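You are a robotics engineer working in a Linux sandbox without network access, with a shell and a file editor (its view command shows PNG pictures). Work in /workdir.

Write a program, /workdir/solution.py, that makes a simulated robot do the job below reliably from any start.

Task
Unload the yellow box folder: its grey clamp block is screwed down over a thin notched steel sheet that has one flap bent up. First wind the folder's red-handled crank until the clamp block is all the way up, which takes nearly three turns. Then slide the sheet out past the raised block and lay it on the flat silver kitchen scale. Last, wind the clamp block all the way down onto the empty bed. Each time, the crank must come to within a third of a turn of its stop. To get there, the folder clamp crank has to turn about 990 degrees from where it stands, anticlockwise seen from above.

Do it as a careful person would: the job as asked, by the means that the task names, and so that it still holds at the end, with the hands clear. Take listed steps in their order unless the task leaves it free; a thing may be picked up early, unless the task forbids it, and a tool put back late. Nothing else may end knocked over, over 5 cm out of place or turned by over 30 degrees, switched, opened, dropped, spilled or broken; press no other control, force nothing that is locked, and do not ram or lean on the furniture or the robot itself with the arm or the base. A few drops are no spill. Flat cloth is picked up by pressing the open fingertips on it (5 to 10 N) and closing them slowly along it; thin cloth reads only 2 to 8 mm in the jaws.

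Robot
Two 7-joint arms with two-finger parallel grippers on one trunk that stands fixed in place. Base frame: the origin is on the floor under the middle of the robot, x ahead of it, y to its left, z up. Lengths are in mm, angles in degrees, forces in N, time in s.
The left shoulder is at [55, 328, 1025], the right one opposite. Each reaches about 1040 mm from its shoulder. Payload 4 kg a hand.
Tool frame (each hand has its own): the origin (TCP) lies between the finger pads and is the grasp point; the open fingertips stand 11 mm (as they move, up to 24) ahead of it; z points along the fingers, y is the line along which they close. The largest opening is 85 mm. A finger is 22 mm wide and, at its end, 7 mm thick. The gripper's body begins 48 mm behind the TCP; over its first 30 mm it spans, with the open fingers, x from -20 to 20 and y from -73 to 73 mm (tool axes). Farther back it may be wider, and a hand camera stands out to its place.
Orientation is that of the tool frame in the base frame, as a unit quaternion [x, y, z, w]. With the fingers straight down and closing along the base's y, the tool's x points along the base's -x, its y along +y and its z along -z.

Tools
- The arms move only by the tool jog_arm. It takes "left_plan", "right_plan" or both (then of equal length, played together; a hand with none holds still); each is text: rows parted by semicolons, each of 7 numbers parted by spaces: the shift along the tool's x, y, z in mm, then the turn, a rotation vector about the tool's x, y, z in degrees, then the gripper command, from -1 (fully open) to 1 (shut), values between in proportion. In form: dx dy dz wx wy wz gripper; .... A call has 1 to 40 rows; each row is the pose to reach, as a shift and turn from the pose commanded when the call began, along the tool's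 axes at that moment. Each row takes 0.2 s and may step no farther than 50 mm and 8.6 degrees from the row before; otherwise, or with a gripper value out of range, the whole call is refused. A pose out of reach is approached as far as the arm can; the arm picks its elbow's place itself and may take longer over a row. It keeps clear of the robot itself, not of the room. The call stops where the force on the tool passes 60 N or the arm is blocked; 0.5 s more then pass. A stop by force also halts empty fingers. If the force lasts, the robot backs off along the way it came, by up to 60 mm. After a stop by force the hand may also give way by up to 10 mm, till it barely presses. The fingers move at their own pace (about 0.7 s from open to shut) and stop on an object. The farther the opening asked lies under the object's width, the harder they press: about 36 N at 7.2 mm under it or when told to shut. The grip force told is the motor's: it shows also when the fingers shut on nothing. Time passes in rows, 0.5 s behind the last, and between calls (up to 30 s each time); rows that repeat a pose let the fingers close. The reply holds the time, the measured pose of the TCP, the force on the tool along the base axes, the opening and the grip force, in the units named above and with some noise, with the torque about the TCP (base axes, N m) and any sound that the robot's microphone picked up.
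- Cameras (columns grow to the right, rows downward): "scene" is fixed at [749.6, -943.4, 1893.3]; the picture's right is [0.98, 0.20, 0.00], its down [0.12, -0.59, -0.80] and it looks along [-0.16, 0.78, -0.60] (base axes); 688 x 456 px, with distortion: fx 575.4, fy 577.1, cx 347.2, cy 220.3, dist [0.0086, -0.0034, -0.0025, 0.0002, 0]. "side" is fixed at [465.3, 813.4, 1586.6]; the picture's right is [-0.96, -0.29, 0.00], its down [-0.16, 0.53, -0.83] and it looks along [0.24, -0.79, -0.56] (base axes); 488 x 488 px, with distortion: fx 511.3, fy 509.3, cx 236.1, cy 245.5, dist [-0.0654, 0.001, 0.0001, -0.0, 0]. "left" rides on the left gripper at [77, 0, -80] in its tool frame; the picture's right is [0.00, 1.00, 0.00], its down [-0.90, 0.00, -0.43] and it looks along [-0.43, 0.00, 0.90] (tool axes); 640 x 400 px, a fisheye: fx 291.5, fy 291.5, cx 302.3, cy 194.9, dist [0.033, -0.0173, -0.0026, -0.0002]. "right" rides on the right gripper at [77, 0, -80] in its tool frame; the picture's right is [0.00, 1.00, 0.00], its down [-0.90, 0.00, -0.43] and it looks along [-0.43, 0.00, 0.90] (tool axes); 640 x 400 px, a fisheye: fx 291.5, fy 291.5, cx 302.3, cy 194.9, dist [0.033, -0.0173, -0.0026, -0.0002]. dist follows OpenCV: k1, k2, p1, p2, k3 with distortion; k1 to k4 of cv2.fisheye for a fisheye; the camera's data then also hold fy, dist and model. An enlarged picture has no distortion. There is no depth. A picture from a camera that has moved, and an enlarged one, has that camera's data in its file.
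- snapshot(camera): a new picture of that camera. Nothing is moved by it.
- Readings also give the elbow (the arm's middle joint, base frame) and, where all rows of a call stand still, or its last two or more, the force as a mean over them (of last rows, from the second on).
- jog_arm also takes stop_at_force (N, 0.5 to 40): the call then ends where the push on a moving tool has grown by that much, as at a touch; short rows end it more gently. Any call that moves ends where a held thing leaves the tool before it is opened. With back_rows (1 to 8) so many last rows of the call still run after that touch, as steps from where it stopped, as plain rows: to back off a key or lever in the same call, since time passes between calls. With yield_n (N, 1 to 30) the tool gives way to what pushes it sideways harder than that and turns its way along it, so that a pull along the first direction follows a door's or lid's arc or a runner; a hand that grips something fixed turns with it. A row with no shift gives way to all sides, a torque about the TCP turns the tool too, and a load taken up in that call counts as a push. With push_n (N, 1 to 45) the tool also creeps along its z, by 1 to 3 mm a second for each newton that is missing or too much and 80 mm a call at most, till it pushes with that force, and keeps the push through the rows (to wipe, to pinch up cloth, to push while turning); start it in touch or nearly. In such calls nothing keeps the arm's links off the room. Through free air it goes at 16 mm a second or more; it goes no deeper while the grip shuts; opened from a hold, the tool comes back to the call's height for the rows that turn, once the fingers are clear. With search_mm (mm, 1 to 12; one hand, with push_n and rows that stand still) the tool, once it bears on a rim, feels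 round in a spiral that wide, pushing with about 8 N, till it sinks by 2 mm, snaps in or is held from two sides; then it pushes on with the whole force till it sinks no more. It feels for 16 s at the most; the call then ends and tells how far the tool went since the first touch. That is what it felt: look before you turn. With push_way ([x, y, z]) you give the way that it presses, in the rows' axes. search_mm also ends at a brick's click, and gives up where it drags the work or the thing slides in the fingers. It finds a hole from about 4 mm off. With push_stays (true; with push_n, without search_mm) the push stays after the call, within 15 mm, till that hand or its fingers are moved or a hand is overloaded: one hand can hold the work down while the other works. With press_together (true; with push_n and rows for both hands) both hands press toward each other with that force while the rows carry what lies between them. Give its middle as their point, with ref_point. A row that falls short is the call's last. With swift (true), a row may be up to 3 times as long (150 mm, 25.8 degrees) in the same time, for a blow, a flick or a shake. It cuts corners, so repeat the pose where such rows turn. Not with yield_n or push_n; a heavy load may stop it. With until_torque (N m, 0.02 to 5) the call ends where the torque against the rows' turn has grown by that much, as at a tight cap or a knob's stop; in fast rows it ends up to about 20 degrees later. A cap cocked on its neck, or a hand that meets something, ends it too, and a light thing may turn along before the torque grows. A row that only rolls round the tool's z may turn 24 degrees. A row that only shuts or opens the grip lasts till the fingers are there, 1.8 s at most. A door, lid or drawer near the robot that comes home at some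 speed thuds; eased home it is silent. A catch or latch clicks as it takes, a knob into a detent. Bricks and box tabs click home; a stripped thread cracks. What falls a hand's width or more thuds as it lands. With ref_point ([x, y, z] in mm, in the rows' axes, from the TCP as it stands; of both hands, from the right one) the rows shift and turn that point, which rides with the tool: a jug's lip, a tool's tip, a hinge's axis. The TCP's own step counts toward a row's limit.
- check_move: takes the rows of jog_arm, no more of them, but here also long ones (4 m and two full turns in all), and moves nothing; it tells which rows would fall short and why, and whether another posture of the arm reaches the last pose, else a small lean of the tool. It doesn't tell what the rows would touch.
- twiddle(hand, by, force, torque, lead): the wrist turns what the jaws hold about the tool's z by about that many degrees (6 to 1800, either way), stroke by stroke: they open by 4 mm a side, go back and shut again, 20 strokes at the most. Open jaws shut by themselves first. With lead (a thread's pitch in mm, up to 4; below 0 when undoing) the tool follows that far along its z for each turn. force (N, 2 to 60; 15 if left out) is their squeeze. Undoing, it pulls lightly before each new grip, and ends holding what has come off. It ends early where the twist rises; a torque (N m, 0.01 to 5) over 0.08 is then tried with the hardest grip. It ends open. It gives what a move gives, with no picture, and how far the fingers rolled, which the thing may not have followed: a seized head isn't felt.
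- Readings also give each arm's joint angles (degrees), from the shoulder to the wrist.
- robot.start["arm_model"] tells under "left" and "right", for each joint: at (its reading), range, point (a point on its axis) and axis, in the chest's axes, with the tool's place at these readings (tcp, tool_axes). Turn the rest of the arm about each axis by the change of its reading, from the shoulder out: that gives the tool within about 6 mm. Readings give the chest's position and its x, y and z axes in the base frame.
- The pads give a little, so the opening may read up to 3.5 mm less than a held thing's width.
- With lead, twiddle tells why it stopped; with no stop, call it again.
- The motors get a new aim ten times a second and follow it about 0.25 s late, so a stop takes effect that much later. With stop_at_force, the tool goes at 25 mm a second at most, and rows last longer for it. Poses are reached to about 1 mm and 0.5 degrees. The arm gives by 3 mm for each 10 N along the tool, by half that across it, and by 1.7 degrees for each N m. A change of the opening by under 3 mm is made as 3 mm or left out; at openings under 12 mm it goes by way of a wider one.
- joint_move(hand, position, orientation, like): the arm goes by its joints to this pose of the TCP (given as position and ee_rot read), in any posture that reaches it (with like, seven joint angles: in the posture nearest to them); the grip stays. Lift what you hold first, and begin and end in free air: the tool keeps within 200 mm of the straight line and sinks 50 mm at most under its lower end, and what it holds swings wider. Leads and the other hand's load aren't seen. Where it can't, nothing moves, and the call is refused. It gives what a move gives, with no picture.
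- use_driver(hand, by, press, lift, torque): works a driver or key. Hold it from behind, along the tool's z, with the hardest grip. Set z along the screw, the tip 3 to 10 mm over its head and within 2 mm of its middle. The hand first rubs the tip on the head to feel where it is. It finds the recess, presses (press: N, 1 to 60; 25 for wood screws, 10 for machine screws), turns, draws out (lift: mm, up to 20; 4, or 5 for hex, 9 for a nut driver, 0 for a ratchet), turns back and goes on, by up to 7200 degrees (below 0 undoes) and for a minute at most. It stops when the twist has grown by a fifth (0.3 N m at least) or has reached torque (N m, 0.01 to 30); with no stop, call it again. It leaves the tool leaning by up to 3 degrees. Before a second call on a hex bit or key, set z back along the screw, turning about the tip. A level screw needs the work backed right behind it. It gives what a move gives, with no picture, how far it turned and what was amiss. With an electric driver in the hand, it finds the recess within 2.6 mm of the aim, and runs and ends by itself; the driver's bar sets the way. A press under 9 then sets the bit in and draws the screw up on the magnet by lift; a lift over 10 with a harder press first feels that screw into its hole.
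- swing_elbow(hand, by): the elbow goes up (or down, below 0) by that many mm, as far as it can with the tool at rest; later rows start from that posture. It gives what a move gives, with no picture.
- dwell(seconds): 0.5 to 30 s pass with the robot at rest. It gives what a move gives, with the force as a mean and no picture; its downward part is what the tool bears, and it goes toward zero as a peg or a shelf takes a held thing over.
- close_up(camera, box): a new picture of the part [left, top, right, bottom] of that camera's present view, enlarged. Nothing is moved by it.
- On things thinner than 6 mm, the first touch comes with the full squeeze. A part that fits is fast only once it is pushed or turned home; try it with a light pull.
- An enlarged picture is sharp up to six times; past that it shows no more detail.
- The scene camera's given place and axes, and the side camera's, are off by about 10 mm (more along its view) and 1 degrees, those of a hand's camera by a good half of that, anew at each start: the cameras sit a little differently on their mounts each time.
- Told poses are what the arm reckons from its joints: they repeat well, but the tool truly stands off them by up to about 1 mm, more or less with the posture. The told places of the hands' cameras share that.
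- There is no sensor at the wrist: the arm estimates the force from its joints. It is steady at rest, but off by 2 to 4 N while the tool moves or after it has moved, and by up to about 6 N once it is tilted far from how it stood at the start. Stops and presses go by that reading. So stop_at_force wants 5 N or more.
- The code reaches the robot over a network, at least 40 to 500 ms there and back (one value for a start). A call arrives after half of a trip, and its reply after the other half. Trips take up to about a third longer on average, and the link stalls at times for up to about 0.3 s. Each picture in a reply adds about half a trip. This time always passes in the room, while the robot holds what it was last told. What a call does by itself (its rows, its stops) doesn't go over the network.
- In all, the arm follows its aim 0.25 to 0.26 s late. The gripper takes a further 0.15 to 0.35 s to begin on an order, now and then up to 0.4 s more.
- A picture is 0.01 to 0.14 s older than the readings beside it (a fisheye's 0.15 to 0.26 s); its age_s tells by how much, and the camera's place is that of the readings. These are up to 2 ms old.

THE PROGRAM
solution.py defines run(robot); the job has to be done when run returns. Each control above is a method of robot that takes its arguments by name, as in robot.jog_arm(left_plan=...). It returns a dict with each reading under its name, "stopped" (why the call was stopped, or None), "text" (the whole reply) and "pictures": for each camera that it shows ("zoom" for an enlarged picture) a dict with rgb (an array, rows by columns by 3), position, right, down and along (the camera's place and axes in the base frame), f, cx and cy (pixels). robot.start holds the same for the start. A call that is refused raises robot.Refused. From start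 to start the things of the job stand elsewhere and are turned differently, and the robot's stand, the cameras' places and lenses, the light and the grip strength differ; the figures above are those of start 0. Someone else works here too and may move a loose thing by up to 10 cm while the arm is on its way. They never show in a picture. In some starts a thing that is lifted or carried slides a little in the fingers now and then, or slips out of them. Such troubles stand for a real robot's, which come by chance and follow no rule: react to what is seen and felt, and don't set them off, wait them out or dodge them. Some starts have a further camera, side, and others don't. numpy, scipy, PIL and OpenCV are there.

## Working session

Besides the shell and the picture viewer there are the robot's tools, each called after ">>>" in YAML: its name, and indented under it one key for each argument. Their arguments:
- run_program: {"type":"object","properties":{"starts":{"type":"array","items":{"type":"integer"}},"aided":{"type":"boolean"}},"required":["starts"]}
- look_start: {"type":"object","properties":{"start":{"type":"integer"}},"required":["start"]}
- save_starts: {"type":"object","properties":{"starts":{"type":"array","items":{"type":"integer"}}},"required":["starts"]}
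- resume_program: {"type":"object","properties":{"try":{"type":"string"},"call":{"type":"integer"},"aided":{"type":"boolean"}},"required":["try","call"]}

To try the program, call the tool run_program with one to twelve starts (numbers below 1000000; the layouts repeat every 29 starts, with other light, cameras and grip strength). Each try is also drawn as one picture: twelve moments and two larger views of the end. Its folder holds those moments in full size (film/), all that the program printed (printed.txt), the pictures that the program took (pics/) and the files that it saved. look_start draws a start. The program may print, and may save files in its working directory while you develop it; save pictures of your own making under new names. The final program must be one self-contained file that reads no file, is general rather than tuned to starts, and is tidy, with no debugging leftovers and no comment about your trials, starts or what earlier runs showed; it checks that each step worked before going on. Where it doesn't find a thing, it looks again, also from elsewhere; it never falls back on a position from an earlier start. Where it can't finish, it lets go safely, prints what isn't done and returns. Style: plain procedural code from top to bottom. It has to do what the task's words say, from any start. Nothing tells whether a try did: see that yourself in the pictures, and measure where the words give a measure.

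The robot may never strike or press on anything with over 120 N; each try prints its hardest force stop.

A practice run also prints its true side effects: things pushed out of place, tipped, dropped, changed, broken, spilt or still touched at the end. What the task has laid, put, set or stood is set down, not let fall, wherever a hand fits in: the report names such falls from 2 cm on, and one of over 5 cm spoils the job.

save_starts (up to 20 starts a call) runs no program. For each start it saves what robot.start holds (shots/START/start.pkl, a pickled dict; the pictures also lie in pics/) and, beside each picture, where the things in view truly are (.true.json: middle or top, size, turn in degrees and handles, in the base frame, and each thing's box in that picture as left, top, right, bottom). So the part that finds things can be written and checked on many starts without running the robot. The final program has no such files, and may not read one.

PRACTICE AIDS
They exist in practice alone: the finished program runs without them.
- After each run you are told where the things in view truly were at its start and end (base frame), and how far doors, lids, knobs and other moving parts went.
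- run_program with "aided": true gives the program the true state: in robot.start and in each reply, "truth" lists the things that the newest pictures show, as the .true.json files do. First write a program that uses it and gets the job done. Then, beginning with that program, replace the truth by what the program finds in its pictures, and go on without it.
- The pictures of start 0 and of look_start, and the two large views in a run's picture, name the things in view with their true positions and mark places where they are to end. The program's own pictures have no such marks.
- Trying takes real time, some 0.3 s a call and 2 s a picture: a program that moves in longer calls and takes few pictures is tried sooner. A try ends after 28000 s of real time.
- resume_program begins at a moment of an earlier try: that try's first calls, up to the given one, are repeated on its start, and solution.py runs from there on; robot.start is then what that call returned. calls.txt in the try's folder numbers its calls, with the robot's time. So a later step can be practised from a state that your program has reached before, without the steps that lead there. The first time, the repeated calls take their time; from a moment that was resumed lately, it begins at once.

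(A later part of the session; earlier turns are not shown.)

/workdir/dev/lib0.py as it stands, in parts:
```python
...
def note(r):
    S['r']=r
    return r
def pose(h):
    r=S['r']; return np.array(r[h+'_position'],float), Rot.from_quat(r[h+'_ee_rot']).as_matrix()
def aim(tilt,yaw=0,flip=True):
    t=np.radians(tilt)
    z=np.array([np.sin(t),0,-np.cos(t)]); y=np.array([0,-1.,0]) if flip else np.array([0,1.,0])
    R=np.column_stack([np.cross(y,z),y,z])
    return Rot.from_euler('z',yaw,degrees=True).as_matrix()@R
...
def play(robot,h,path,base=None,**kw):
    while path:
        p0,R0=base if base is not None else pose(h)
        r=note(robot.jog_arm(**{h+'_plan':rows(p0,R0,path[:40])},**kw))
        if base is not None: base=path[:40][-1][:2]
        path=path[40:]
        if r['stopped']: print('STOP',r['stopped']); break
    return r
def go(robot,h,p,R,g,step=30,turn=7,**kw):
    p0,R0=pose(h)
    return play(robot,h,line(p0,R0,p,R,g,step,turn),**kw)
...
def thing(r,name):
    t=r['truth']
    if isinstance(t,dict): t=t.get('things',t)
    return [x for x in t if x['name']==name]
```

>>> run_program:
  starts: [101,132,163,194,225,256,287,318,349,380]
  aided: true

```text
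start 101: the program ran to its end; ended at 89 s after 58 calls; force stops 0; side effects: none; picture: runs/007_start101/film.png
truly, at the start (base frame, mm): folder clamp crank middle [869.0, 280.0, 1141.0], turned to 90.0 degrees (shut 0.0, open 1080.0); notched steel blank middle [780.0, 280.0, 961.0], turned 90.0 degrees; kitchen scale middle [810.0, -180.0, 869.0], turned 0.0 degrees; long flap middle [702.0, 280.0, 961.0], turned to 0.0 degrees (shut 0.0, open 90.0); folder apron lever middle [690.0, 280.0, 942.0], turned to -0.0 degrees (shut 0.0, open 93.0); end flap middle [780.0, 370.0, 984.0], turned to 90.0 degrees (shut 0.0, open 90.0); folder clamp finger middle [828.0, 280.0, 989.0], slid to 2.0 (shut 0.0, open 24.0); end flap middle [780.0, 167.0, 961.0], turned to 1.0 degrees (shut 0.0, open 90.0); long flap middle [859.0, 280.0, 962.0], turned to 3.2 degrees (shut 0.0, open 90.0)
truly, at the end (base frame, mm): folder clamp crank middle [829.0, 243.0, 1163.0], turned to 1075.8 degrees (shut 0.0, open 1080.0); notched steel blank middle [792.0, -170.0, 878.0], turned 55.0 degrees; kitchen scale middle [810.0, -180.0, 869.0], turned 0.0 degrees; long flap middle [728.0, -125.0, 878.0], turned to -0.0 degrees (shut 0.0, open 90.0); end flap middle [844.0, -96.0, 902.0], turned to 89.9 degrees (shut 0.0, open 90.0); end flap middle [726.0, -263.0, 879.0], turned to 1.0 degrees (shut 0.0, open 90.0); long flap middle [856.0, -215.0, 880.0], turned to 3.2 degrees (shut 0.0, open 90.0); folder apron lever middle [690.0, 280.0, 942.0], turned to -0.0 degrees (shut 0.0, open 93.0); folder clamp finger middle [828.0, 280.0, 1011.0], slid to 23.9 (shut 0.0, open 24.0); kitchen scale tare button middle [865.0, -266.0, 879.0], slid to -0.0 (shut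 0.0, open 2.0)
truly, parts that move: folder clamp crank turns from 0 (shut) to 1080 (open) degrees: 90 at the start, 89 to 1076 on the way, 1075.8 at the end; long flap turns from 0 (shut) to 90 (open) degrees: 0 at the start, 0 to 0 on the way, -0 at the end; folder apron lever turns from 0 (shut) to 93 (open) degrees: -0 at the start, -0 to -0 on the way, -0 at the end; end flap turns from 0 (shut) to 90 (open) degrees: 90 at the start, 90 to 90 on the way, 90 at the end; folder clamp finger slides from 0 (shut) to 24 (open) mm: 2 at the start, 2 to 23.9 on the way, 23.9 at the end; end flap turns from 0 (shut) to 90 (open) degrees: 1 at the start, 1 to 1 on the way, 1 at the end; long flap turns from 0 (shut) to 90 (open) degrees: 3.2 at the start, 3.2 to 3.2 on the way, 3.2 at the end; long flap turns from 0 (shut) to 90 (open) degrees: 0 at the start, 0 to 0 on the way, 0 at the end

start 132: the program ran to its end; ended at 101 s after 58 calls; force stops 0; side effects: none; picture: runs/007_start132/film.png
truly, at the start (base frame, mm): folder clamp crank middle [769.0, 180.0, 1141.0], turned to 90.0 degrees (shut 0.0, open 1080.0); notched steel blank middle [680.0, 180.0, 961.0], turned 90.0 degrees; kitchen scale middle [710.0, -280.0, 869.0], turned 0.0 degrees; long flap middle [602.0, 180.0, 961.0], turned to 0.0 degrees (shut 0.0, open 90.0); folder apron lever middle [590.0, 180.0, 942.0], turned to -0.0 degrees (shut 0.0, open 93.0); end flap middle [680.0, 270.0, 984.0], turned to 90.0 degrees (shut 0.0, open 90.0); folder clamp finger middle [728.0, 180.0, 989.0], slid to 2.0 (shut 0.0, open 24.0); end flap middle [680.0, 67.0, 961.0], turned to 1.0 degrees (shut 0.0, open 90.0); long flap middle [759.0, 180.0, 962.0], turned to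 3.2 degrees (shut 0.0, open 90.0)
truly, at the end (base frame, mm): folder clamp crank middle [730.0, 143.0, 1163.0], turned to 1076.3 degrees (shut 0.0, open 1080.0); notched steel blank middle [691.0, -269.0, 879.0], turned 55.0 degrees; kitchen scale middle [710.0, -280.0, 869.0], turned 0.0 degrees; long flap middle [627.0, -223.0, 878.0], turned to -0.0 degrees (shut 0.0, open 90.0); end flap middle [744.0, -195.0, 902.0], turned to 89.9 degrees (shut 0.0, open 90.0); end flap middle [626.0, -361.0, 879.0], turned to 1.0 degrees (shut 0.0, open 90.0); long flap middle [755.0, -314.0, 880.0], turned to 3.2 degrees (shut 0.0, open 90.0); folder apron lever middle [590.0, 180.0, 942.0], turned to -0.0 degrees (shut 0.0, open 93.0); folder clamp finger middle [728.0, 180.0, 1011.0], slid to 23.9 (shut 0.0, open 24.0); kitchen scale tare button middle [765.0, -366.0, 879.0], slid to -0.0 (shut 0.0, open 2.0)
truly, parts that move: folder clamp crank turns from 0 (shut) to 1080 (open) degrees: 90 at the start, 89.4 to 1076.4 on the way, 1076.3 at the end; long flap turns from 0 (shut) to 90 (open) degrees: 0 at the start, 0 to 0 on the way, -0 at the end; folder apron lever turns from 0 (shut) to 93 (open) degrees: -0 at the start, -0 to -0 on the way, -0 at the end; end flap turns from 0 (shut) to 90 (open) degrees: 90 at the start, 90 to 90 on the way, 90 at the end; folder clamp finger slides from 0 (shut) to 24 (open) mm: 2 at the start, 2 to 23.9 on the way, 23.9 at the end; end flap turns from 0 (shut) to 90 (open) degrees: 1 at the start, 1 to 1 on the way, 1 at the end; long flap turns from 0 (shut) to 90 (open) degrees: 3.2 at the start, 3.2 to 3.2 on the way, 3.2 at the end; end flap turns from 0 (shut) to 90 (open) degrees: 90 at the start, 90 to 90 on the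 way, 90 at the end

start 163: the program ran to its end; ended at 107 s after 58 calls; force stops 0; side effects: none; picture: runs/007_start163/film.png
truly, at the start (base frame, mm): folder clamp crank middle [869.0, 280.0, 1141.0], turned to 90.0 degrees (shut 0.0, open 1080.0); notched steel blank middle [780.0, 280.0, 961.0], turned 90.0 degrees; kitchen scale middle [810.0, -180.0, 869.0], turned 0.0 degrees; long flap middle [702.0, 280.0, 961.0], turned to 0.0 degrees (shut 0.0, open 90.0); folder apron lever middle [690.0, 280.0, 942.0], turned to -0.0 degrees (shut 0.0, open 93.0); end flap middle [780.0, 370.0, 984.0], turned to 90.0 degrees (shut 0.0, open 90.0); folder clamp finger middle [828.0, 280.0, 989.0], slid to 2.0 (shut 0.0, open 24.0); end flap middle [780.0, 167.0, 961.0], turned to 1.0 degrees (shut 0.0, open 90.0); long flap middle [859.0, 280.0, 962.0], turned to 3.2 degrees (shut 0.0, open 90.0)
truly, at the end (base frame, mm): folder clamp crank middle [829.0, 243.0, 1163.0], turned to 1076.1 degrees (shut 0.0, open 1080.0); notched steel blank middle [792.0, -168.0, 879.0], turned 55.0 degrees; kitchen scale middle [810.0, -180.0, 869.0], turned 0.0 degrees; long flap middle [728.0, -123.0, 878.0], turned to -0.0 degrees (shut 0.0, open 90.0); end flap middle [844.0, -94.0, 902.0], turned to 89.8 degrees (shut 0.0, open 90.0); end flap middle [727.0, -261.0, 879.0], turned to 1.0 degrees (shut 0.0, open 90.0); long flap middle [857.0, -213.0, 880.0], turned to 3.2 degrees (shut 0.0, open 90.0); folder apron lever middle [690.0, 280.0, 942.0], turned to -0.0 degrees (shut 0.0, open 93.0); folder clamp finger middle [828.0, 280.0, 1011.0], slid to 23.9 (shut 0.0, open 24.0); kitchen scale tare button middle [865.0, -266.0, 879.0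], slid to -0.0 (shut 0.0, open 2.0)
truly, parts that move: folder clamp crank turns from 0 (shut) to 1080 (open) degrees: 90 at the start, 89.5 to 1076.3 on the way, 1076.1 at the end; long flap turns from 0 (shut) to 90 (open) degrees: 0 at the start, 0 to 0 on the way, -0 at the end; folder apron lever turns from 0 (shut) to 93 (open) degrees: -0 at the start, -0 to -0 on the way, -0 at the end; end flap turns from 0 (shut) to 90 (open) degrees: 90 at the start, 90 to 90 on the way, 90 at the end; folder clamp finger slides from 0 (shut) to 24 (open) mm: 2 at the start, 2 to 23.9 on the way, 23.9 at the end; end flap turns from 0 (shut) to 90 (open) degrees: 1 at the start, 1 to 1 on the way, 1 at the end; long flap turns from 0 (shut) to 90 (open) degrees: 3.2 at the start, 3.2 to 3.2 on the way, 3.2 at the end; long flap turns from 0 (shut) to 90 (open) degrees: 0 at the start, 0 to 0 on the way, 0 at the end

start 194: the program ran to its end; ended at 87 s after 58 calls; force stops 0; side effects: none; picture: runs/007_start194/film.png
truly, at the start (base frame, mm): folder clamp crank middle [769.0, 130.0, 1141.0], turned to 90.0 degrees (shut 0.0, open 1080.0); notched steel blank middle [680.0, 130.0, 961.0], turned 90.0 degrees; kitchen scale middle [710.0, -330.0, 869.0], turned 0.0 degrees; long flap middle [602.0, 130.0, 961.0], turned to 0.0 degrees (shut 0.0, open 90.0); folder apron lever middle [590.0, 130.0, 942.0], turned to -0.0 degrees (shut 0.0, open 93.0); end flap middle [680.0, 220.0, 984.0], turned to 90.0 degrees (shut 0.0, open 90.0); folder clamp finger middle [728.0, 130.0, 989.0], slid to 2.0 (shut 0.0, open 24.0)
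truly, at the end (base frame, mm): folder clamp crank middle [730.0, 93.0, 1163.0], turned to 1077.3 degrees (shut 0.0, open 1080.0); notched steel blank middle [694.0, -318.0, 878.0], turned 55.0 degrees; kitchen scale middle [710.0, -330.0, 869.0], turned 0.0 degrees; long flap middle [630.0, -273.0, 878.0], turned to -0.0 degrees (shut 0.0, open 90.0); end flap middle [746.0, -245.0, 902.0], turned to 89.9 degrees (shut 0.0, open 90.0); end flap middle [628.0, -411.0, 879.0], turned to 1.0 degrees (shut 0.0, open 90.0); long flap middle [758.0, -363.0, 880.0], turned to 3.2 degrees (shut 0.0, open 90.0); folder apron lever middle [590.0, 130.0, 942.0], turned to -0.0 degrees (shut 0.0, open 93.0); folder clamp finger middle [728.0, 130.0, 1011.0], slid to 23.9 (shut 0.0, open 24.0); kitchen scale tare button middle [765.0, -416.0, 879.0], slid to -0.0 (shut 0.0, open 2.0)
truly, parts that move: folder clamp crank turns from 0 (shut) to 1080 (open) degrees: 90 at the start, 90 to 1077.3 on the way, 1077.3 at the end; long flap turns from 0 (shut) to 90 (open) degrees: 0 at the start, 0 to 0 on the way, 0 at the end; folder apron lever turns from 0 (shut) to 93 (open) degrees: -0 at the start, -0 to -0 on the way, -0 at the end; end flap turns from 0 (shut) to 90 (open) degrees: 90 at the start, 90 to 90 on the way, 90 at the end; folder clamp finger slides from 0 (shut) to 24 (open) mm: 2 at the start, 2 to 23.9 on the way, 23.9 at the end; long flap turns from 0 (shut) to 90 (open) degrees: 0 at the start, 0 to 0 on the way, -0 at the end; end flap turns from 0 (shut) to 90 (open) degrees: 90 at the start, 90 to 90 on the way, 90 at the end; end flap turns from 0 (shut) to 90 (open) degrees: 1 at the start, 1 to 1 on the way, 1 at the end

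start 225: the program ran to its end; ended at 116 s after 58 calls; force stops 0; side effects: none; picture: runs/007_start225/film.png
truly, at the start (base frame, mm): folder clamp crank middle [769.0, 130.0, 1141.0], turned to 90.0 degrees (shut 0.0, open 1080.0); notched steel blank middle [680.0, 130.0, 961.0], turned 90.0 degrees; kitchen scale middle [710.0, -330.0, 869.0], turned 0.0 degrees; long flap middle [602.0, 130.0, 961.0], turned to 0.0 degrees (shut 0.0, open 90.0); folder apron lever middle [590.0, 130.0, 942.0], turned to -0.0 degrees (shut 0.0, open 93.0); end flap middle [680.0, 220.0, 984.0], turned to 90.0 degrees (shut 0.0, open 90.0); folder clamp finger middle [728.0, 130.0, 989.0], slid to 2.0 (shut 0.0, open 24.0)
truly, at the end (base frame, mm): folder clamp crank middle [729.0, 93.0, 1163.0], turned to 1075.9 degrees (shut 0.0, open 1080.0); notched steel blank middle [695.0, -317.0, 879.0], turned 55.0 degrees; kitchen scale middle [710.0, -330.0, 869.0], turned 0.0 degrees; long flap middle [631.0, -272.0, 878.0], turned to -0.0 degrees (shut 0.0, open 90.0); end flap middle [747.0, -243.0, 902.0], turned to 89.8 degrees (shut 0.0, open 90.0); end flap middle [631.0, -410.0, 879.0], turned to 1.0 degrees (shut 0.0, open 90.0); long flap middle [760.0, -362.0, 880.0], turned to 3.2 degrees (shut 0.0, open 90.0); folder apron lever middle [590.0, 130.0, 942.0], turned to -0.0 degrees (shut 0.0, open 93.0); folder clamp finger middle [728.0, 130.0, 1011.0], slid to 23.9 (shut 0.0, open 24.0); kitchen scale tare button middle [765.0, -416.0, 879.0], slid to -0.0 (shut 0.0, open 2.0)
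truly, parts that move: folder clamp crank turns from 0 (shut) to 1080 (open) degrees: 90 at the start, 90 to 1075.9 on the way, 1075.9 at the end; long flap turns from 0 (shut) to 90 (open) degrees: 0 at the start, 0 to 0 on the way, 0 at the end; folder apron lever turns from 0 (shut) to 93 (open) degrees: -0 at the start, -0 to -0 on the way, -0 at the end; end flap turns from 0 (shut) to 90 (open) degrees: 90 at the start, 90 to 90 on the way, 90 at the end; folder clamp finger slides from 0 (shut) to 24 (open) mm: 2 at the start, 2 to 23.9 on the way, 23.9 at the end; long flap turns from 0 (shut) to 90 (open) degrees: 0 at the start, 0 to 0 on the way, -0 at the end; end flap turns from 0 (shut) to 90 (open) degrees: 90 at the start, 90 to 90 on the way, 90 at the end; end flap turns from 0 (shut) to 90 (open) degrees: 1 at the start, 1 to 1 on the way, 1 at the end

start 256: the program ran to its end; ended at 100 s after 58 calls; force stops 0; side effects: none; picture: runs/007_start256/film.png
truly, at the start (base frame, mm): folder clamp crank middle [769.0, 230.0, 1141.0], turned to 90.0 degrees (shut 0.0, open 1080.0); notched steel blank middle [680.0, 230.0, 961.0], turned 90.0 degrees; kitchen scale middle [710.0, -230.0, 869.0], turned 0.0 degrees; long flap middle [602.0, 230.0, 961.0], turned to 0.0 degrees (shut 0.0, open 90.0); folder apron lever middle [590.0, 230.0, 942.0], turned to -0.0 degrees (shut 0.0, open 93.0); end flap middle [680.0, 320.0, 984.0], turned to 90.0 degrees (shut 0.0, open 90.0); folder clamp finger middle [728.0, 230.0, 989.0], slid to 2.0 (shut 0.0, open 24.0); end flap middle [680.0, 117.0, 961.0], turned to 1.0 degrees (shut 0.0, open 90.0); long flap middle [759.0, 230.0, 962.0], turned to 3.2 degrees (shut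 0.0, open 90.0)
truly, at the end (base frame, mm): folder clamp crank middle [730.0, 193.0, 1163.0], turned to 1076.2 degrees (shut 0.0, open 1080.0); notched steel blank middle [693.0, -219.0, 878.0], turned 55.0 degrees; kitchen scale middle [710.0, -230.0, 869.0], turned 0.0 degrees; long flap middle [629.0, -174.0, 878.0], turned to -0.0 degrees (shut 0.0, open 90.0); end flap middle [745.0, -146.0, 902.0], turned to 89.9 degrees (shut 0.0, open 90.0); end flap middle [628.0, -312.0, 879.0], turned to 1.0 degrees (shut 0.0, open 90.0); long flap middle [757.0, -264.0, 880.0], turned to 3.2 degrees (shut 0.0, open 90.0); folder apron lever middle [590.0, 230.0, 942.0], turned to -0.0 degrees (shut 0.0, open 93.0); folder clamp finger middle [728.0, 230.0, 1011.0], slid to 23.9 (shut 0.0, open 24.0); kitchen scale tare button middle [765.0, -316.0, 879.0], slid to -0.0 (shut 0.0, open 2.0)
truly, parts that move: folder clamp crank turns from 0 (shut) to 1080 (open) degrees: 90 at the start, 89.4 to 1076.3 on the way, 1076.2 at the end; long flap turns from 0 (shut) to 90 (open) degrees: 0 at the start, 0 to 0 on the way, -0 at the end; folder apron lever turns from 0 (shut) to 93 (open) degrees: -0 at the start, -0 to -0 on the way, -0 at the end; end flap turns from 0 (shut) to 90 (open) degrees: 90 at the start, 90 to 90 on the way, 90 at the end; folder clamp finger slides from 0 (shut) to 24 (open) mm: 2 at the start, 2 to 23.9 on the way, 23.9 at the end; end flap turns from 0 (shut) to 90 (open) degrees: 1 at the start, 1 to 1 on the way, 1 at the end; long flap turns from 0 (shut) to 90 (open) degrees: 3.2 at the start, 3.2 to 3.2 on the way, 3.2 at the end; long flap turns from 0 (shut) to 90 (open) degrees: 0 at the start, 0 to 0 on the way, 0 at the end

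start 287: the program ran to its end; ended at 94 s after 56 calls; force stops 0; side effects: none; picture: runs/007_start287/film.png
truly, at the start (base frame, mm): folder clamp crank middle [819.0, 230.0, 1141.0], turned to 90.0 degrees (shut 0.0, open 1080.0); notched steel blank middle [730.0, 230.0, 961.0], turned 90.0 degrees; kitchen scale middle [760.0, -230.0, 869.0], turned 0.0 degrees; long flap middle [652.0, 230.0, 961.0], turned to 0.0 degrees (shut 0.0, open 90.0); folder apron lever middle [640.0, 230.0, 942.0], turned to -0.0 degrees (shut 0.0, open 93.0); end flap middle [730.0, 320.0, 984.0], turned to 90.0 degrees (shut 0.0, open 90.0); folder clamp finger middle [778.0, 230.0, 989.0], slid to 2.0 (shut 0.0, open 24.0)
truly, at the end (base frame, mm): folder clamp crank middle [797.0, 196.0, 1148.0], turned to 383.4 degrees (shut 0.0, open 1080.0); notched steel blank middle [743.0, -217.0, 879.0], turned 55.0 degrees; kitchen scale middle [760.0, -230.0, 869.0], turned 0.0 degrees; long flap middle [679.0, -172.0, 878.0], turned to -0.0 degrees (shut 0.0, open 90.0); end flap middle [795.0, -144.0, 902.0], turned to 89.8 degrees (shut 0.0, open 90.0); end flap middle [678.0, -310.0, 879.0], turned to 1.0 degrees (shut 0.0, open 90.0); long flap middle [808.0, -263.0, 880.0], turned to 3.2 degrees (shut 0.0, open 90.0); folder apron lever middle [640.0, 230.0, 942.0], turned to -0.0 degrees (shut 0.0, open 93.0); folder clamp finger middle [778.0, 230.0, 996.0], slid to 8.5 (shut 0.0, open 24.0); kitchen scale tare button middle [815.0, -316.0, 879.0], slid to -0.0 (shut 0.0, open 2.0)
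truly, parts that move: folder clamp crank turns from 0 (shut) to 1080 (open) degrees: 90 at the start, 89.9 to 383.7 on the way, 383.4 at the end; long flap turns from 0 (shut) to 90 (open) degrees: 0 at the start, 0 to 0 on the way, 0 at the end; folder apron lever turns from 0 (shut) to 93 (open) degrees: -0 at the start, -0 to -0 on the way, -0 at the end; end flap turns from 0 (shut) to 90 (open) degrees: 90 at the start, 90 to 90 on the way, 90 at the end; folder clamp finger slides from 0 (shut) to 24 (open) mm: 2 at the start, 2 to 8.5 on the way, 8.5 at the end; end flap turns from 0 (shut) to 90 (open) degrees: 1 at the start, 1 to 1 on the way, 1 at the end; end flap turns from 0 (shut) to 90 (open) degrees: 90 at the start, 90 to 90 on the way, 90 at the end; long flap turns from 0 (shut) to 90 (open) degrees: 0 at the start, 0 to 0 on the way, -0 at the end
STOP stopped in row 30 (left hand): the held thing left the tool; the commanded pose is now the measured one

start 318: the program ran to its end; ended at 109 s after 58 calls; force stops 0; side effects: none; picture: runs/007_start318/film.png
truly, at the start (base frame, mm): folder clamp crank middle [819.0, 180.0, 1141.0], turned to 90.0 degrees (shut 0.0, open 1080.0); notched steel blank middle [730.0, 180.0, 961.0], turned 90.0 degrees; kitchen scale middle [760.0, -280.0, 869.0], turned 0.0 degrees; long flap middle [652.0, 180.0, 961.0], turned to 0.0 degrees (shut 0.0, open 90.0); folder apron lever middle [640.0, 180.0, 942.0], turned to -0.0 degrees (shut 0.0, open 93.0); end flap middle [730.0, 270.0, 984.0], turned to 90.0 degrees (shut 0.0, open 90.0)
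truly, at the end (base frame, mm): folder clamp crank middle [779.0, 143.0, 1163.0], turned to 1075.7 degrees (shut 0.0, open 1080.0); notched steel blank middle [742.0, -269.0, 879.0], turned 55.0 degrees; kitchen scale middle [760.0, -280.0, 869.0], turned 0.0 degrees; long flap middle [678.0, -224.0, 878.0], turned to -0.0 degrees (shut 0.0, open 90.0); end flap middle [794.0, -195.0, 902.0], turned to 89.8 degrees (shut 0.0, open 90.0); end flap middle [677.0, -362.0, 879.0], turned to 1.0 degrees (shut 0.0, open 90.0); long flap middle [806.0, -314.0, 880.0], turned to 3.2 degrees (shut 0.0, open 90.0); folder apron lever middle [640.0, 180.0, 942.0], turned to -0.0 degrees (shut 0.0, open 93.0); folder clamp finger middle [778.0, 180.0, 1011.0], slid to 23.9 (shut 0.0, open 24.0); kitchen scale tare button middle [815.0, -366.0, 879.0], slid to -0.0 (shut 0.0, open 2.0)
truly, parts that move: folder clamp crank turns from 0 (shut) to 1080 (open) degrees: 90 at the start, 89.7 to 1075.7 on the way, 1075.7 at the end; long flap turns from 0 (shut) to 90 (open) degrees: 0 at the start, 0 to 0 on the way, 0 at the end; folder apron lever turns from 0 (shut) to 93 (open) degrees: -0 at the start, -0 to -0 on the way, -0 at the end; end flap turns from 0 (shut) to 90 (open) degrees: 90 at the start, 90 to 90 on the way, 90 at the end; end flap turns from 0 (shut) to 90 (open) degrees: 90 at the start, 90 to 90 on the way, 90 at the end; end flap turns from 0 (shut) to 90 (open) degrees: 1 at the start, 1 to 1 on the way, 1 at the end; folder clamp finger slides from 0 (shut) to 24 (open) mm: 2 at the start, 2 to 23.9 on the way, 23.9 at the end; long flap turns from 0 (shut) to 90 (open) degrees: 0 at the start, 0 to 0 on the way, -0 at the end

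start 349: the program ran to its end; ended at 105 s after 58 calls; force stops 0; side effects: none; picture: runs/007_start349/film.png
truly, at the start (base frame, mm): folder clamp crank middle [719.0, 230.0, 1141.0], turned to 90.0 degrees (shut 0.0, open 1080.0); notched steel blank middle [630.0, 230.0, 961.0], turned 90.0 degrees; kitchen scale middle [660.0, -230.0, 869.0], turned 0.0 degrees; long flap middle [552.0, 230.0, 961.0], turned to 0.0 degrees (shut 0.0, open 90.0); folder apron lever middle [540.0, 230.0, 942.0], turned to -0.0 degrees (shut 0.0, open 93.0); end flap middle [630.0, 320.0, 984.0], turned to 90.0 degrees (shut 0.0, open 90.0); folder clamp finger middle [678.0, 230.0, 989.0], slid to 2.0 (shut 0.0, open 24.0); end flap middle [630.0, 117.0, 961.0], turned to 1.0 degrees (shut 0.0, open 90.0); long flap middle [709.0, 230.0, 962.0], turned to 3.2 degrees (shut 0.0, open 90.0); kitchen scale tare button middle [715.0, -316.0, 879.0], slid to -0.0 (shut 0.0, open 2.0)
truly, at the end (base frame, mm): folder clamp crank middle [678.0, 193.0, 1163.0], turned to 1074.6 degrees (shut 0.0, open 1080.0); notched steel blank middle [642.0, -219.0, 879.0], turned 55.0 degrees; kitchen scale middle [660.0, -230.0, 869.0], turned 0.0 degrees; long flap middle [578.0, -173.0, 878.0], turned to -0.0 degrees (shut 0.0, open 90.0); end flap middle [694.0, -145.0, 902.0], turned to 89.8 degrees (shut 0.0, open 90.0); end flap middle [576.0, -311.0, 879.0], turned to 1.0 degrees (shut 0.0, open 90.0); long flap middle [706.0, -264.0, 880.0], turned to 3.2 degrees (shut 0.0, open 90.0); folder apron lever middle [540.0, 230.0, 942.0], turned to -0.0 degrees (shut 0.0, open 93.0); folder clamp finger middle [678.0, 230.0, 1011.0], slid to 23.9 (shut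 0.0, open 24.0); kitchen scale tare button middle [715.0, -316.0, 879.0], slid to -0.0 (shut 0.0, open 2.0)
truly, parts that move: folder clamp crank turns from 0 (shut) to 1080 (open) degrees: 90 at the start, 90 to 1074.6 on the way, 1074.6 at the end; long flap turns from 0 (shut) to 90 (open) degrees: 0 at the start, 0 to 0 on the way, -0 at the end; folder apron lever turns from 0 (shut) to 93 (open) degrees: -0 at the start, -0 to -0 on the way, -0 at the end; end flap turns from 0 (shut) to 90 (open) degrees: 90 at the start, 90 to 90 on the way, 90 at the end; folder clamp finger slides from 0 (shut) to 24 (open) mm: 2 at the start, 2 to 23.9 on the way, 23.9 at the end; end flap turns from 0 (shut) to 90 (open) degrees: 1 at the start, 1 to 1 on the way, 1 at the end; long flap turns from 0 (shut) to 90 (open) degrees: 3.2 at the start, 3.2 to 3.2 on the way, 3.2 at the end; kitchen scale tare button slides from 0 (shut) to 2 (open) mm: -0 at the start, -0 to -0 on the way, -0 at the end

start 380: the program ran to its end; ended at 84 s after 58 calls; force stops 0; side effects: none; picture: runs/007_start380/film.png
truly, at the start (base frame, mm): folder clamp crank middle [869.0, 130.0, 1141.0], turned to 90.0 degrees (shut 0.0, open 1080.0); notched steel blank middle [780.0, 130.0, 961.0], turned 90.0 degrees; kitchen scale middle [810.0, -330.0, 869.0], turned 0.0 degrees; folder apron lever middle [690.0, 130.0, 942.0], turned to -0.0 degrees (shut 0.0, open 93.0); long flap middle [702.0, 130.0, 961.0], turned to 0.0 degrees (shut 0.0, open 90.0); end flap middle [780.0, 220.0, 984.0], turned to 90.0 degrees (shut 0.0, open 90.0)
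truly, at the end (base frame, mm): folder clamp crank middle [857.0, 102.0, 1156.0], turned to 761.4 degrees (shut 0.0, open 1080.0); notched steel blank middle [794.0, -318.0, 879.0], turned 55.0 degrees; kitchen scale middle [810.0, -330.0, 869.0], turned 0.0 degrees; long flap middle [730.0, -273.0, 878.0], turned to -0.0 degrees (shut 0.0, open 90.0); end flap middle [846.0, -244.0, 902.0], turned to 89.9 degrees (shut 0.0, open 90.0); end flap middle [729.0, -411.0, 879.0], turned to 1.0 degrees (shut 0.0, open 90.0); long flap middle [859.0, -363.0, 880.0], turned to 3.2 degrees (shut 0.0, open 90.0); folder apron lever middle [690.0, 130.0, 942.0], turned to -0.0 degrees (shut 0.0, open 93.0); folder clamp finger middle [828.0, 130.0, 1004.0], slid to 16.9 (shut 0.0, open 24.0); kitchen scale tare button middle [865.0, -416.0, 879.0], slid to -0.0 (shut 0.0, open 2.0)
truly, parts that move: folder clamp crank turns from 0 (shut) to 1080 (open) degrees: 90 at the start, 90 to 761.4 on the way, 761.4 at the end; folder apron lever turns from 0 (shut) to 93 (open) degrees: -0 at the start, -0 to -0 on the way, -0 at the end; long flap turns from 0 (shut) to 90 (open) degrees: 0 at the start, 0 to 0 on the way, 0 at the end; end flap turns from 0 (shut) to 90 (open) degrees: 90 at the start, 90 to 90 on the way, 90 at the end; long flap turns from 0 (shut) to 90 (open) degrees: 0 at the start, 0 to 0 on the way, -0 at the end; end flap turns from 0 (shut) to 90 (open) degrees: 1 at the start, 1 to 1 on the way, 1 at the end; folder clamp finger slides from 0 (shut) to 24 (open) mm: 2 at the start, 2 to 16.9 on the way, 16.9 at the end; end flap turns from 0 (shut) to 90 (open) degrees: 90 at the start, 90 to 90 on the way, 90 at the end
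```

```bash
cd /workdir; ls runs/007_start380 runs/007_start380/film; sed -n 12,26p runs/007_start380/calls.txt; cat runs/007_start380/log.txt; python3 - <<'E'
import pickle,glob,numpy as np,cv2
ims=[]
for s in (287,380,101):
    V=pickle.load(open(f'runs/007_start{s}/views.pkl','rb'))
    ims.append(np.hstack([V[k]['pic']['rgb'] for k in ('prehandle','handle')]))
cv2.imwrite('pics/a.png',np.vstack(ims)[:,:,::-1])
E
```

```text
runs/007_start380:
calls.txt
film
film.png
log.txt
pics
printed.txt
solution.py
views.pkl

runs/007_start380/film:
00_0s.png
01_15s.png
02_21s.png
03_35s.png
04_42s.png
05_53s.png
06_59s.png
07_65s.png
08_71s.png
09_77s.png
10_84s.png
11_84s.png
12 22.8 s jog_arm
13 22.9 s snapshot
14 25.3 s jog_arm
15 27.3 s jog_arm
16 27.4 s snapshot
17 34.7 s jog_arm
18 41.9 s jog_arm
19 43.0 s jog_arm
20 44.8 s jog_arm
21 46.1 s jog_arm
22 46.2 s snapshot
23 48.7 s jog_arm
24 48.8 s snapshot
25 48.9 s close_up
26 50.9 s jog_arm
g1 ([780.0, 130.0, 961.0], 90.0, 0) ([810.0, -330.0, 869.0], 0.0) w85.2
g2 ([780.0, 130.0, 961.0], 90.0, 0) ([810.0, -330.0, 869.0], 0.0) w85.2
f1 ([780.0, 130.0, 961.0], 90.0, 0) ([810.0, -330.0, 869.0], 0.0) w85.2
f2 ([780.0, 130.0, 961.0], 90.0, 0) ([810.0, -330.0, 869.0], 0.0) w85.2
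f3 ([780.0, 130.0, 961.0], 90.0, 0) ([810.0, -330.0, 869.0], 0.0) w85.2
prehandle ([780.0, 130.0, 961.0], 90.0, 0) ([810.0, -330.0, 869.0], 0.0) w55.2
handle ([780.0, 130.0, 961.0], 90.0, 0) ([810.0, -330.0, 869.0], 0.0) w22.8
scene0 ([780.0, 130.0, 960.0], 90.0, 0) ([810.0, -330.0, 869.0], 0.0) w55.7
s0 ([780.0, 130.0, 960.0], 90.0, 0) ([810.0, -330.0, 869.0], 0.0) w85.2
s1 ([780.0, 130.0, 960.0], 90.0, 0) ([810.0, -330.0, 869.0], 0.0) w85.2
s2 ([780.0, 130.0, 960.0], 90.0, 0) ([810.0, -330.0, 869.0], 0.0) w85.2
s3 ([780.0, 130.0, 960.0], 90.0, 0) ([810.0, -330.0, 869.0], 0.0) w29.5
held0 ([780.0, 130.0, 961.0], 90.0, 0) ([810.0, -330.0, 869.0], 0.0) w0.7
held1 ([649.0, 132.0, 964.0], 90.0, 0) ([810.0, -330.0, 869.0], 0.0) w1.2
held2 ([650.0, 133.0, 997.0], 90.0, 0) ([810.0, -330.0, 869.0], 0.0) w1.2
scene1 ([651.0, 133.0, 997.0], 90.0, 0) ([810.0, -330.0, 869.0], 0.0) w1.2
held3 ([652.0, -37.0, 998.0], 90.0, 0) ([810.0, -330.0, 869.0], 0.0) w1.2
held4 ([651.0, -157.0, 998.0], 90.0, 0) ([810.0, -330.0, 869.0], 0.0) w1.2
held5 ([794.0, -317.0, 908.0], 55.0, 0) ([810.0, -330.0, 869.0], 0.0) w1.2
p1 ([794.0, -318.0, 879.0], 55.0, 0) ([810.0, -330.0, 869.0], 0.0) w84.7
p2 ([794.0, -318.0, 879.0], 55.0, 0) ([810.0, -330.0, 869.0], 0.0) w84.7
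scene2 ([794.0, -318.0, 879.0], 55.0, 0) ([810.0, -330.0, 869.0], 0.0) w84.7
```

View /workdir/runs/007_start380/film.png

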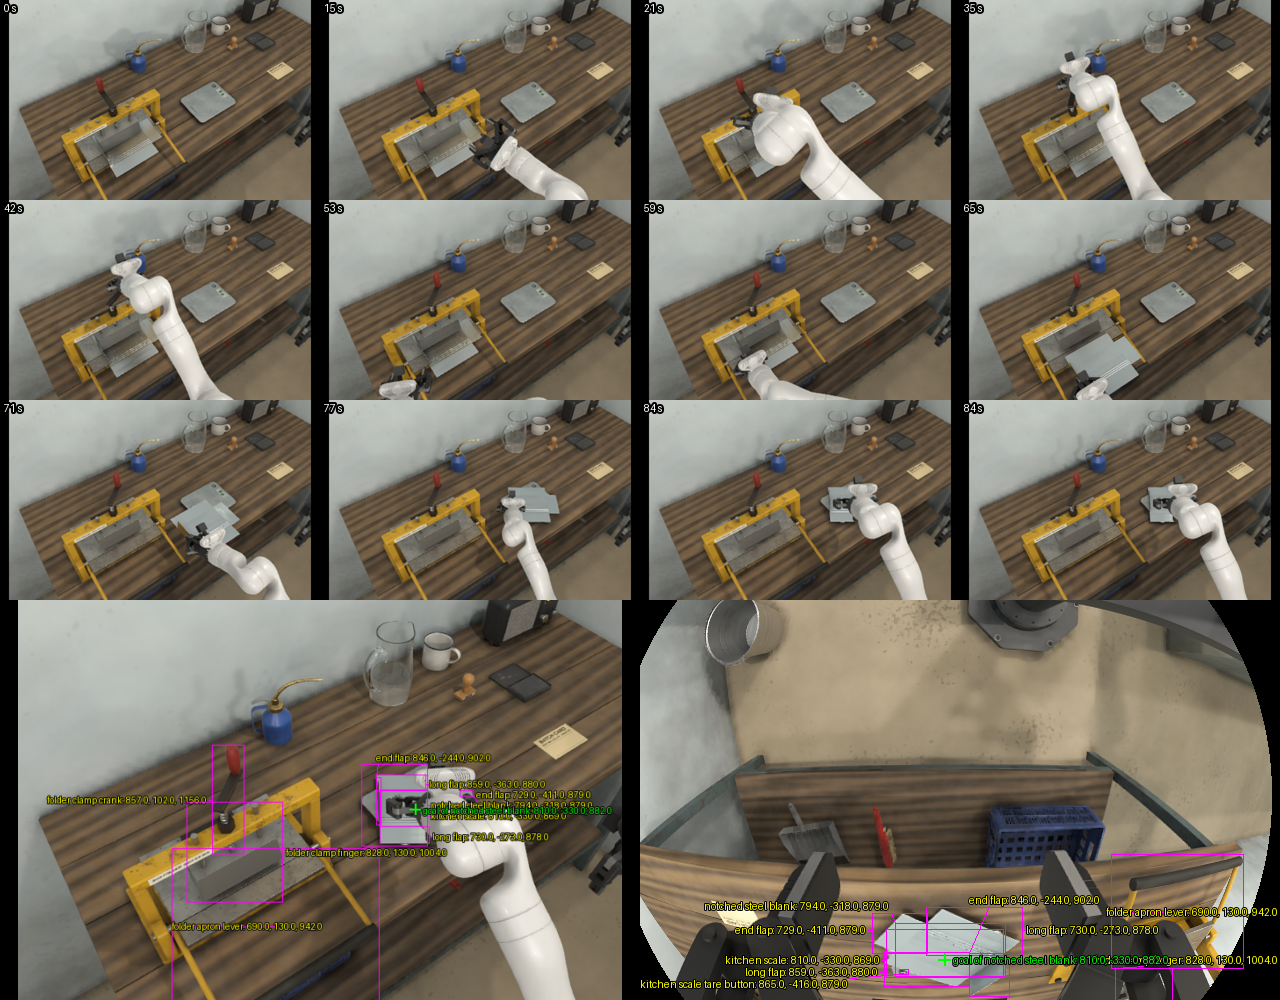

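View /workdir/pics/a.png

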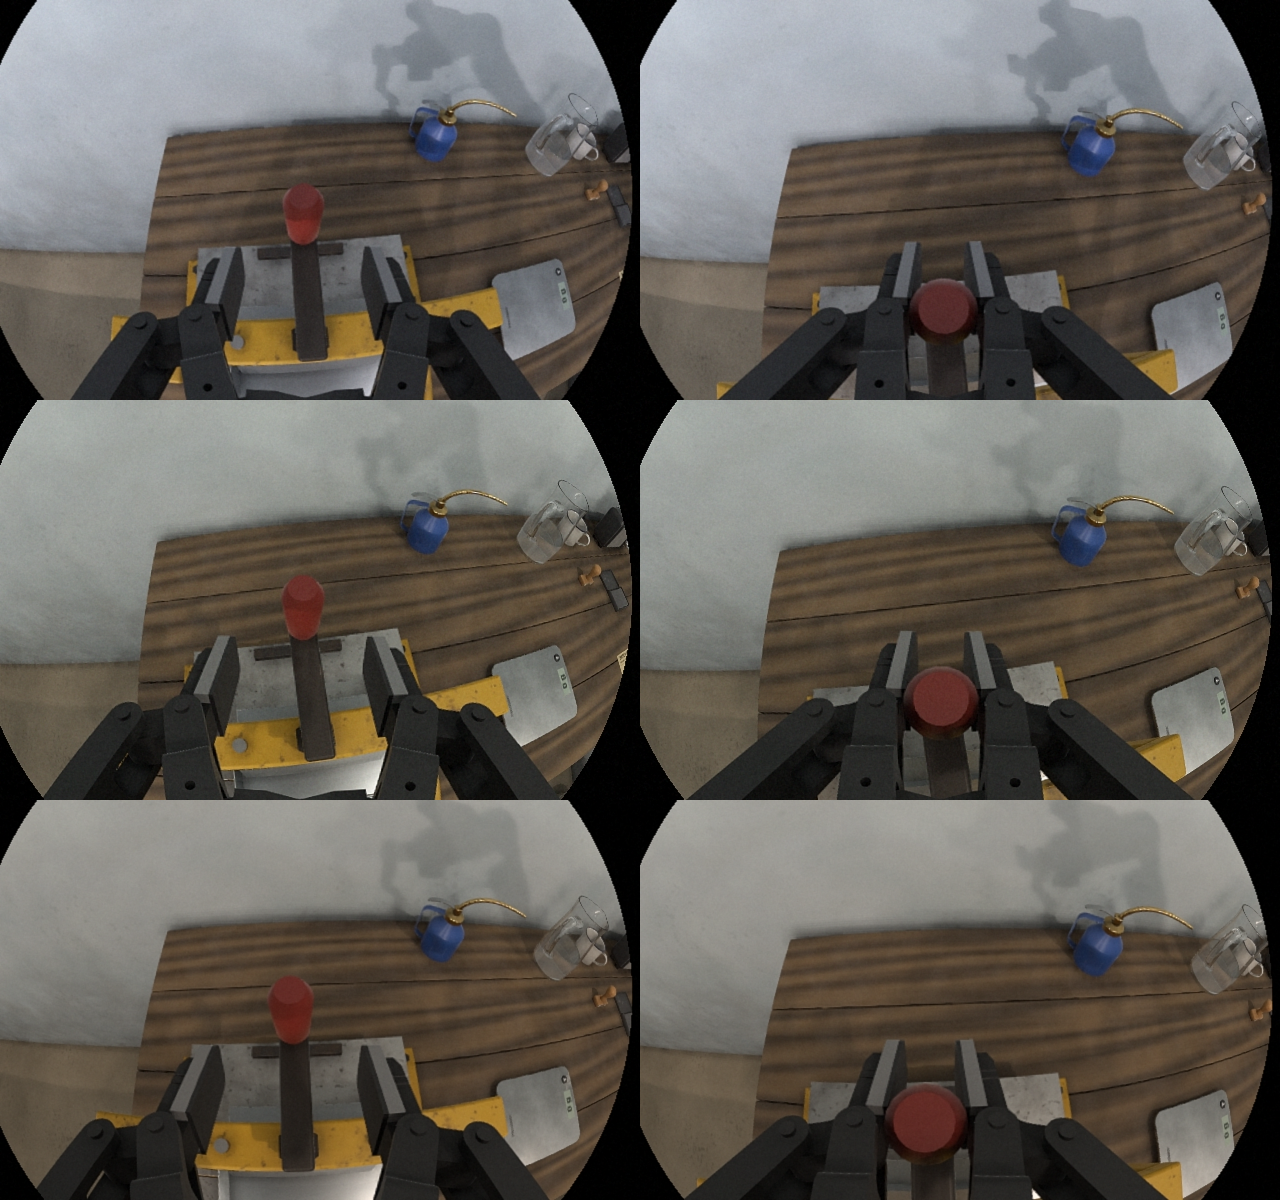

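```bash
cd /workdir; cat runs/007_start380/printed.txt; cat > dev/e5.py <<'E'
def run(robot):
    note(robot.start)
    c=np.array(thing(robot.start,'folder clamp crank')[0]['pivot'])
    h='left'; L=[]
    yaw=np.degrees(np.arctan2(c[1]-330,c[0]-60))*0.5
    R=aim(55,yaw); fw=np.array([np.cos(np.radians(yaw)),np.sin(np.radians(yaw)),0])
    note(robot.joint_move(hand=h,position=[450,330,1280],orientation=list(Rot.from_matrix(aim(68,-8)).as_quat()),like=[10,-20,10,110,0,40,0]))
    def wind(a,b,A,off,per,st0):
        L.append('--- A %s off %s per %s'%(A,off,per))
        def at(a):
            u=np.array([np.cos(np.radians(a)),np.sin(np.radians(a)),0])
            return np.array([c[0],c[1],1191.+8*a/360])+73*u+fw*(A*(u@fw)-off)
        s=np.sign(b-a)
        go(robot,h,at(a)-R[:,2]*60,R,-0.3)
        go(robot,h,at(a),R,-0.3,step=20)
        go(robot,h,at(a),R,1)
        while a*s<b*s:
            st=min(st0,abs(b-a))*s; n=int(abs(st)/per)
            r=play(robot,h,[(at(a+k*st/n),R,1) for k in range(1,n+1)],base=(at(a),R)); a+=st
            t=thing(r,'folder clamp crank')
            F=np.array(r[h+'_ft_force']); u=np.array([np.cos(np.radians(a)),np.sin(np.radians(a)),0]); v=np.array([-u[1],u[0],0])
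            d=(np.array(t[0]['handles'][0])-pose(h)[0])@fw if t else 0
            L.append('%d lag %.0f d %.0f rad %.0f tan %.0f w %.1f g %.0f %s'%(a,t[0]['now']-90-a,d,F@u,F@v,r[h+'_grip_width'],r[h+'_grasp_force'],r['stopped'] or ''))
            if r['stopped']: break
        p,_=pose(h)
        go(robot,h,p,R,-0.3); 
        go(robot,h,p-R[:,2]*60,R,-0.3)
        return thing(robot.snapshot(camera=h),'folder clamp crank')[0]['now']-90
    a=wind(0,960,12,7,10,150)
    a=wind(a,-60,12,7,10,150)
    a=wind(a,960,10,7,10,150)
    a=wind(a,-60,10,7,10,150)
    open('log.txt','w').write('\n'.join(L))
E
cat dev/lib0.py dev/e5.py > solution.py
```

```text
(no output)
```

>>> run_program:
  starts: [287,380]
  aided: true

```text
start 287: the program ran to its end; ended at 148 s after 53 calls; force stops 0; side effects: none; picture: runs/008_start287/film.png
truly, at the start (base frame, mm): folder clamp crank middle [819.0, 230.0, 1141.0], turned to 90.0 degrees (shut 0.0, open 1080.0); notched steel blank middle [730.0, 230.0, 961.0], turned 90.0 degrees; kitchen scale middle [760.0, -230.0, 869.0], turned 0.0 degrees; long flap middle [652.0, 230.0, 961.0], turned to 0.0 degrees (shut 0.0, open 90.0); folder apron lever middle [640.0, 230.0, 942.0], turned to -0.0 degrees (shut 0.0, open 93.0); end flap middle [730.0, 320.0, 984.0], turned to 90.0 degrees (shut 0.0, open 90.0); folder clamp finger middle [778.0, 230.0, 989.0], slid to 2.0 (shut 0.0, open 24.0)
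truly, at the end (base frame, mm): folder clamp crank middle [806.0, 202.0, 1140.0], turned to 40.7 degrees (shut 0.0, open 1080.0); notched steel blank middle [730.0, 230.0, 960.0], turned 90.0 degrees; kitchen scale middle [760.0, -230.0, 869.0], turned 0.0 degrees; folder clamp finger middle [778.0, 230.0, 988.0], slid to 0.9 (shut 0.0, open 24.0); long flap middle [809.0, 230.0, 961.0], turned to 0.9 degrees (shut 0.0, open 90.0); end flap middle [730.0, 117.0, 961.0], turned to 1.0 degrees (shut 0.0, open 90.0); end flap middle [730.0, 320.0, 984.0], turned to 90.0 degrees (shut 0.0, open 90.0); long flap middle [652.0, 230.0, 960.0], turned to -0.0 degrees (shut 0.0, open 90.0); folder apron lever middle [640.0, 230.0, 942.0], turned to -0.0 degrees (shut 0.0, open 93.0)
truly, parts that move: folder clamp crank turns from 0 (shut) to 1080 (open) degrees: 90 at the start, 40.7 to 1043.5 on the way, 40.7 at the end; long flap turns from 0 (shut) to 90 (open) degrees: 0 at the start, 0 to 0 on the way, -0 at the end; folder apron lever turns from 0 (shut) to 93 (open) degrees: -0 at the start, -0 to -0 on the way, -0 at the end; end flap turns from 0 (shut) to 90 (open) degrees: 90 at the start, 90 to 90 on the way, 90 at the end; folder clamp finger slides from 0 (shut) to 24 (open) mm: 2 at the start, 0.9 to 23.2 on the way, 0.9 at the end; end flap turns from 0 (shut) to 90 (open) degrees: 90 at the start, 90 to 90 on the way, 90 at the end; end flap turns from 0 (shut) to 90 (open) degrees: 1 at the start, 1 to 1 on the way, 1 at the end; end flap turns from 0 (shut) to 90 (open) degrees: 90 at the start, 90 to 90 on the way, 90 at the end

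start 380: the program ran to its end; ended at 139 s after 53 calls; force stops 0; side effects: none; picture: runs/008_start380/film.png
truly, at the start (base frame, mm): folder clamp crank middle [869.0, 130.0, 1141.0], turned to 90.0 degrees (shut 0.0, open 1080.0); notched steel blank middle [780.0, 130.0, 961.0], turned 90.0 degrees; kitchen scale middle [810.0, -330.0, 869.0], turned 0.0 degrees; folder apron lever middle [690.0, 130.0, 942.0], turned to -0.0 degrees (shut 0.0, open 93.0); long flap middle [702.0, 130.0, 961.0], turned to 0.0 degrees (shut 0.0, open 90.0); end flap middle [780.0, 220.0, 984.0], turned to 90.0 degrees (shut 0.0, open 90.0)
truly, at the end (base frame, mm): folder clamp crank middle [856.0, 102.0, 1140.0], turned to 40.5 degrees (shut 0.0, open 1080.0); notched steel blank middle [780.0, 130.0, 960.0], turned 90.0 degrees; kitchen scale middle [810.0, -330.0, 869.0], turned 0.0 degrees; folder clamp finger middle [828.0, 130.0, 988.0], slid to 0.9 (shut 0.0, open 24.0); long flap middle [859.0, 130.0, 961.0], turned to 1.0 degrees (shut 0.0, open 90.0); end flap middle [780.0, 17.0, 961.0], turned to 1.0 degrees (shut 0.0, open 90.0); end flap middle [780.0, 220.0, 984.0], turned to 90.0 degrees (shut 0.0, open 90.0); long flap middle [702.0, 130.0, 960.0], turned to -0.0 degrees (shut 0.0, open 90.0); folder apron lever middle [690.0, 130.0, 942.0], turned to -0.0 degrees (shut 0.0, open 93.0)
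truly, parts that move: folder clamp crank turns from 0 (shut) to 1080 (open) degrees: 90 at the start, 40.3 to 1046.9 on the way, 40.5 at the end; folder apron lever turns from 0 (shut) to 93 (open) degrees: -0 at the start, -0 to -0 on the way, -0 at the end; long flap turns from 0 (shut) to 90 (open) degrees: 0 at the start, 0 to 0 on the way, 0 at the end; end flap turns from 0 (shut) to 90 (open) degrees: 90 at the start, 90 to 90 on the way, 90 at the end; folder clamp finger slides from 0 (shut) to 24 (open) mm: 2 at the start, 0.9 to 23.3 on the way, 0.9 at the end; long flap turns from 0 (shut) to 90 (open) degrees: 3.2 at the start, 1 to 3.2 on the way, 1 at the end; end flap turns from 0 (shut) to 90 (open) degrees: 90 at the start, 90 to 90 on the way, 90 at the end; end flap turns from 0 (shut) to 90 (open) degrees: 1 at the start, 1 to 1 on the way, 1 at the end
```

```bash
cd /workdir; paste <(cut -c1-60 runs/008_start287/log.txt) <(cut -c1-60 runs/008_start380/log.txt) | column -t -s$'\t'
```

```text
bash: column: command not found
```

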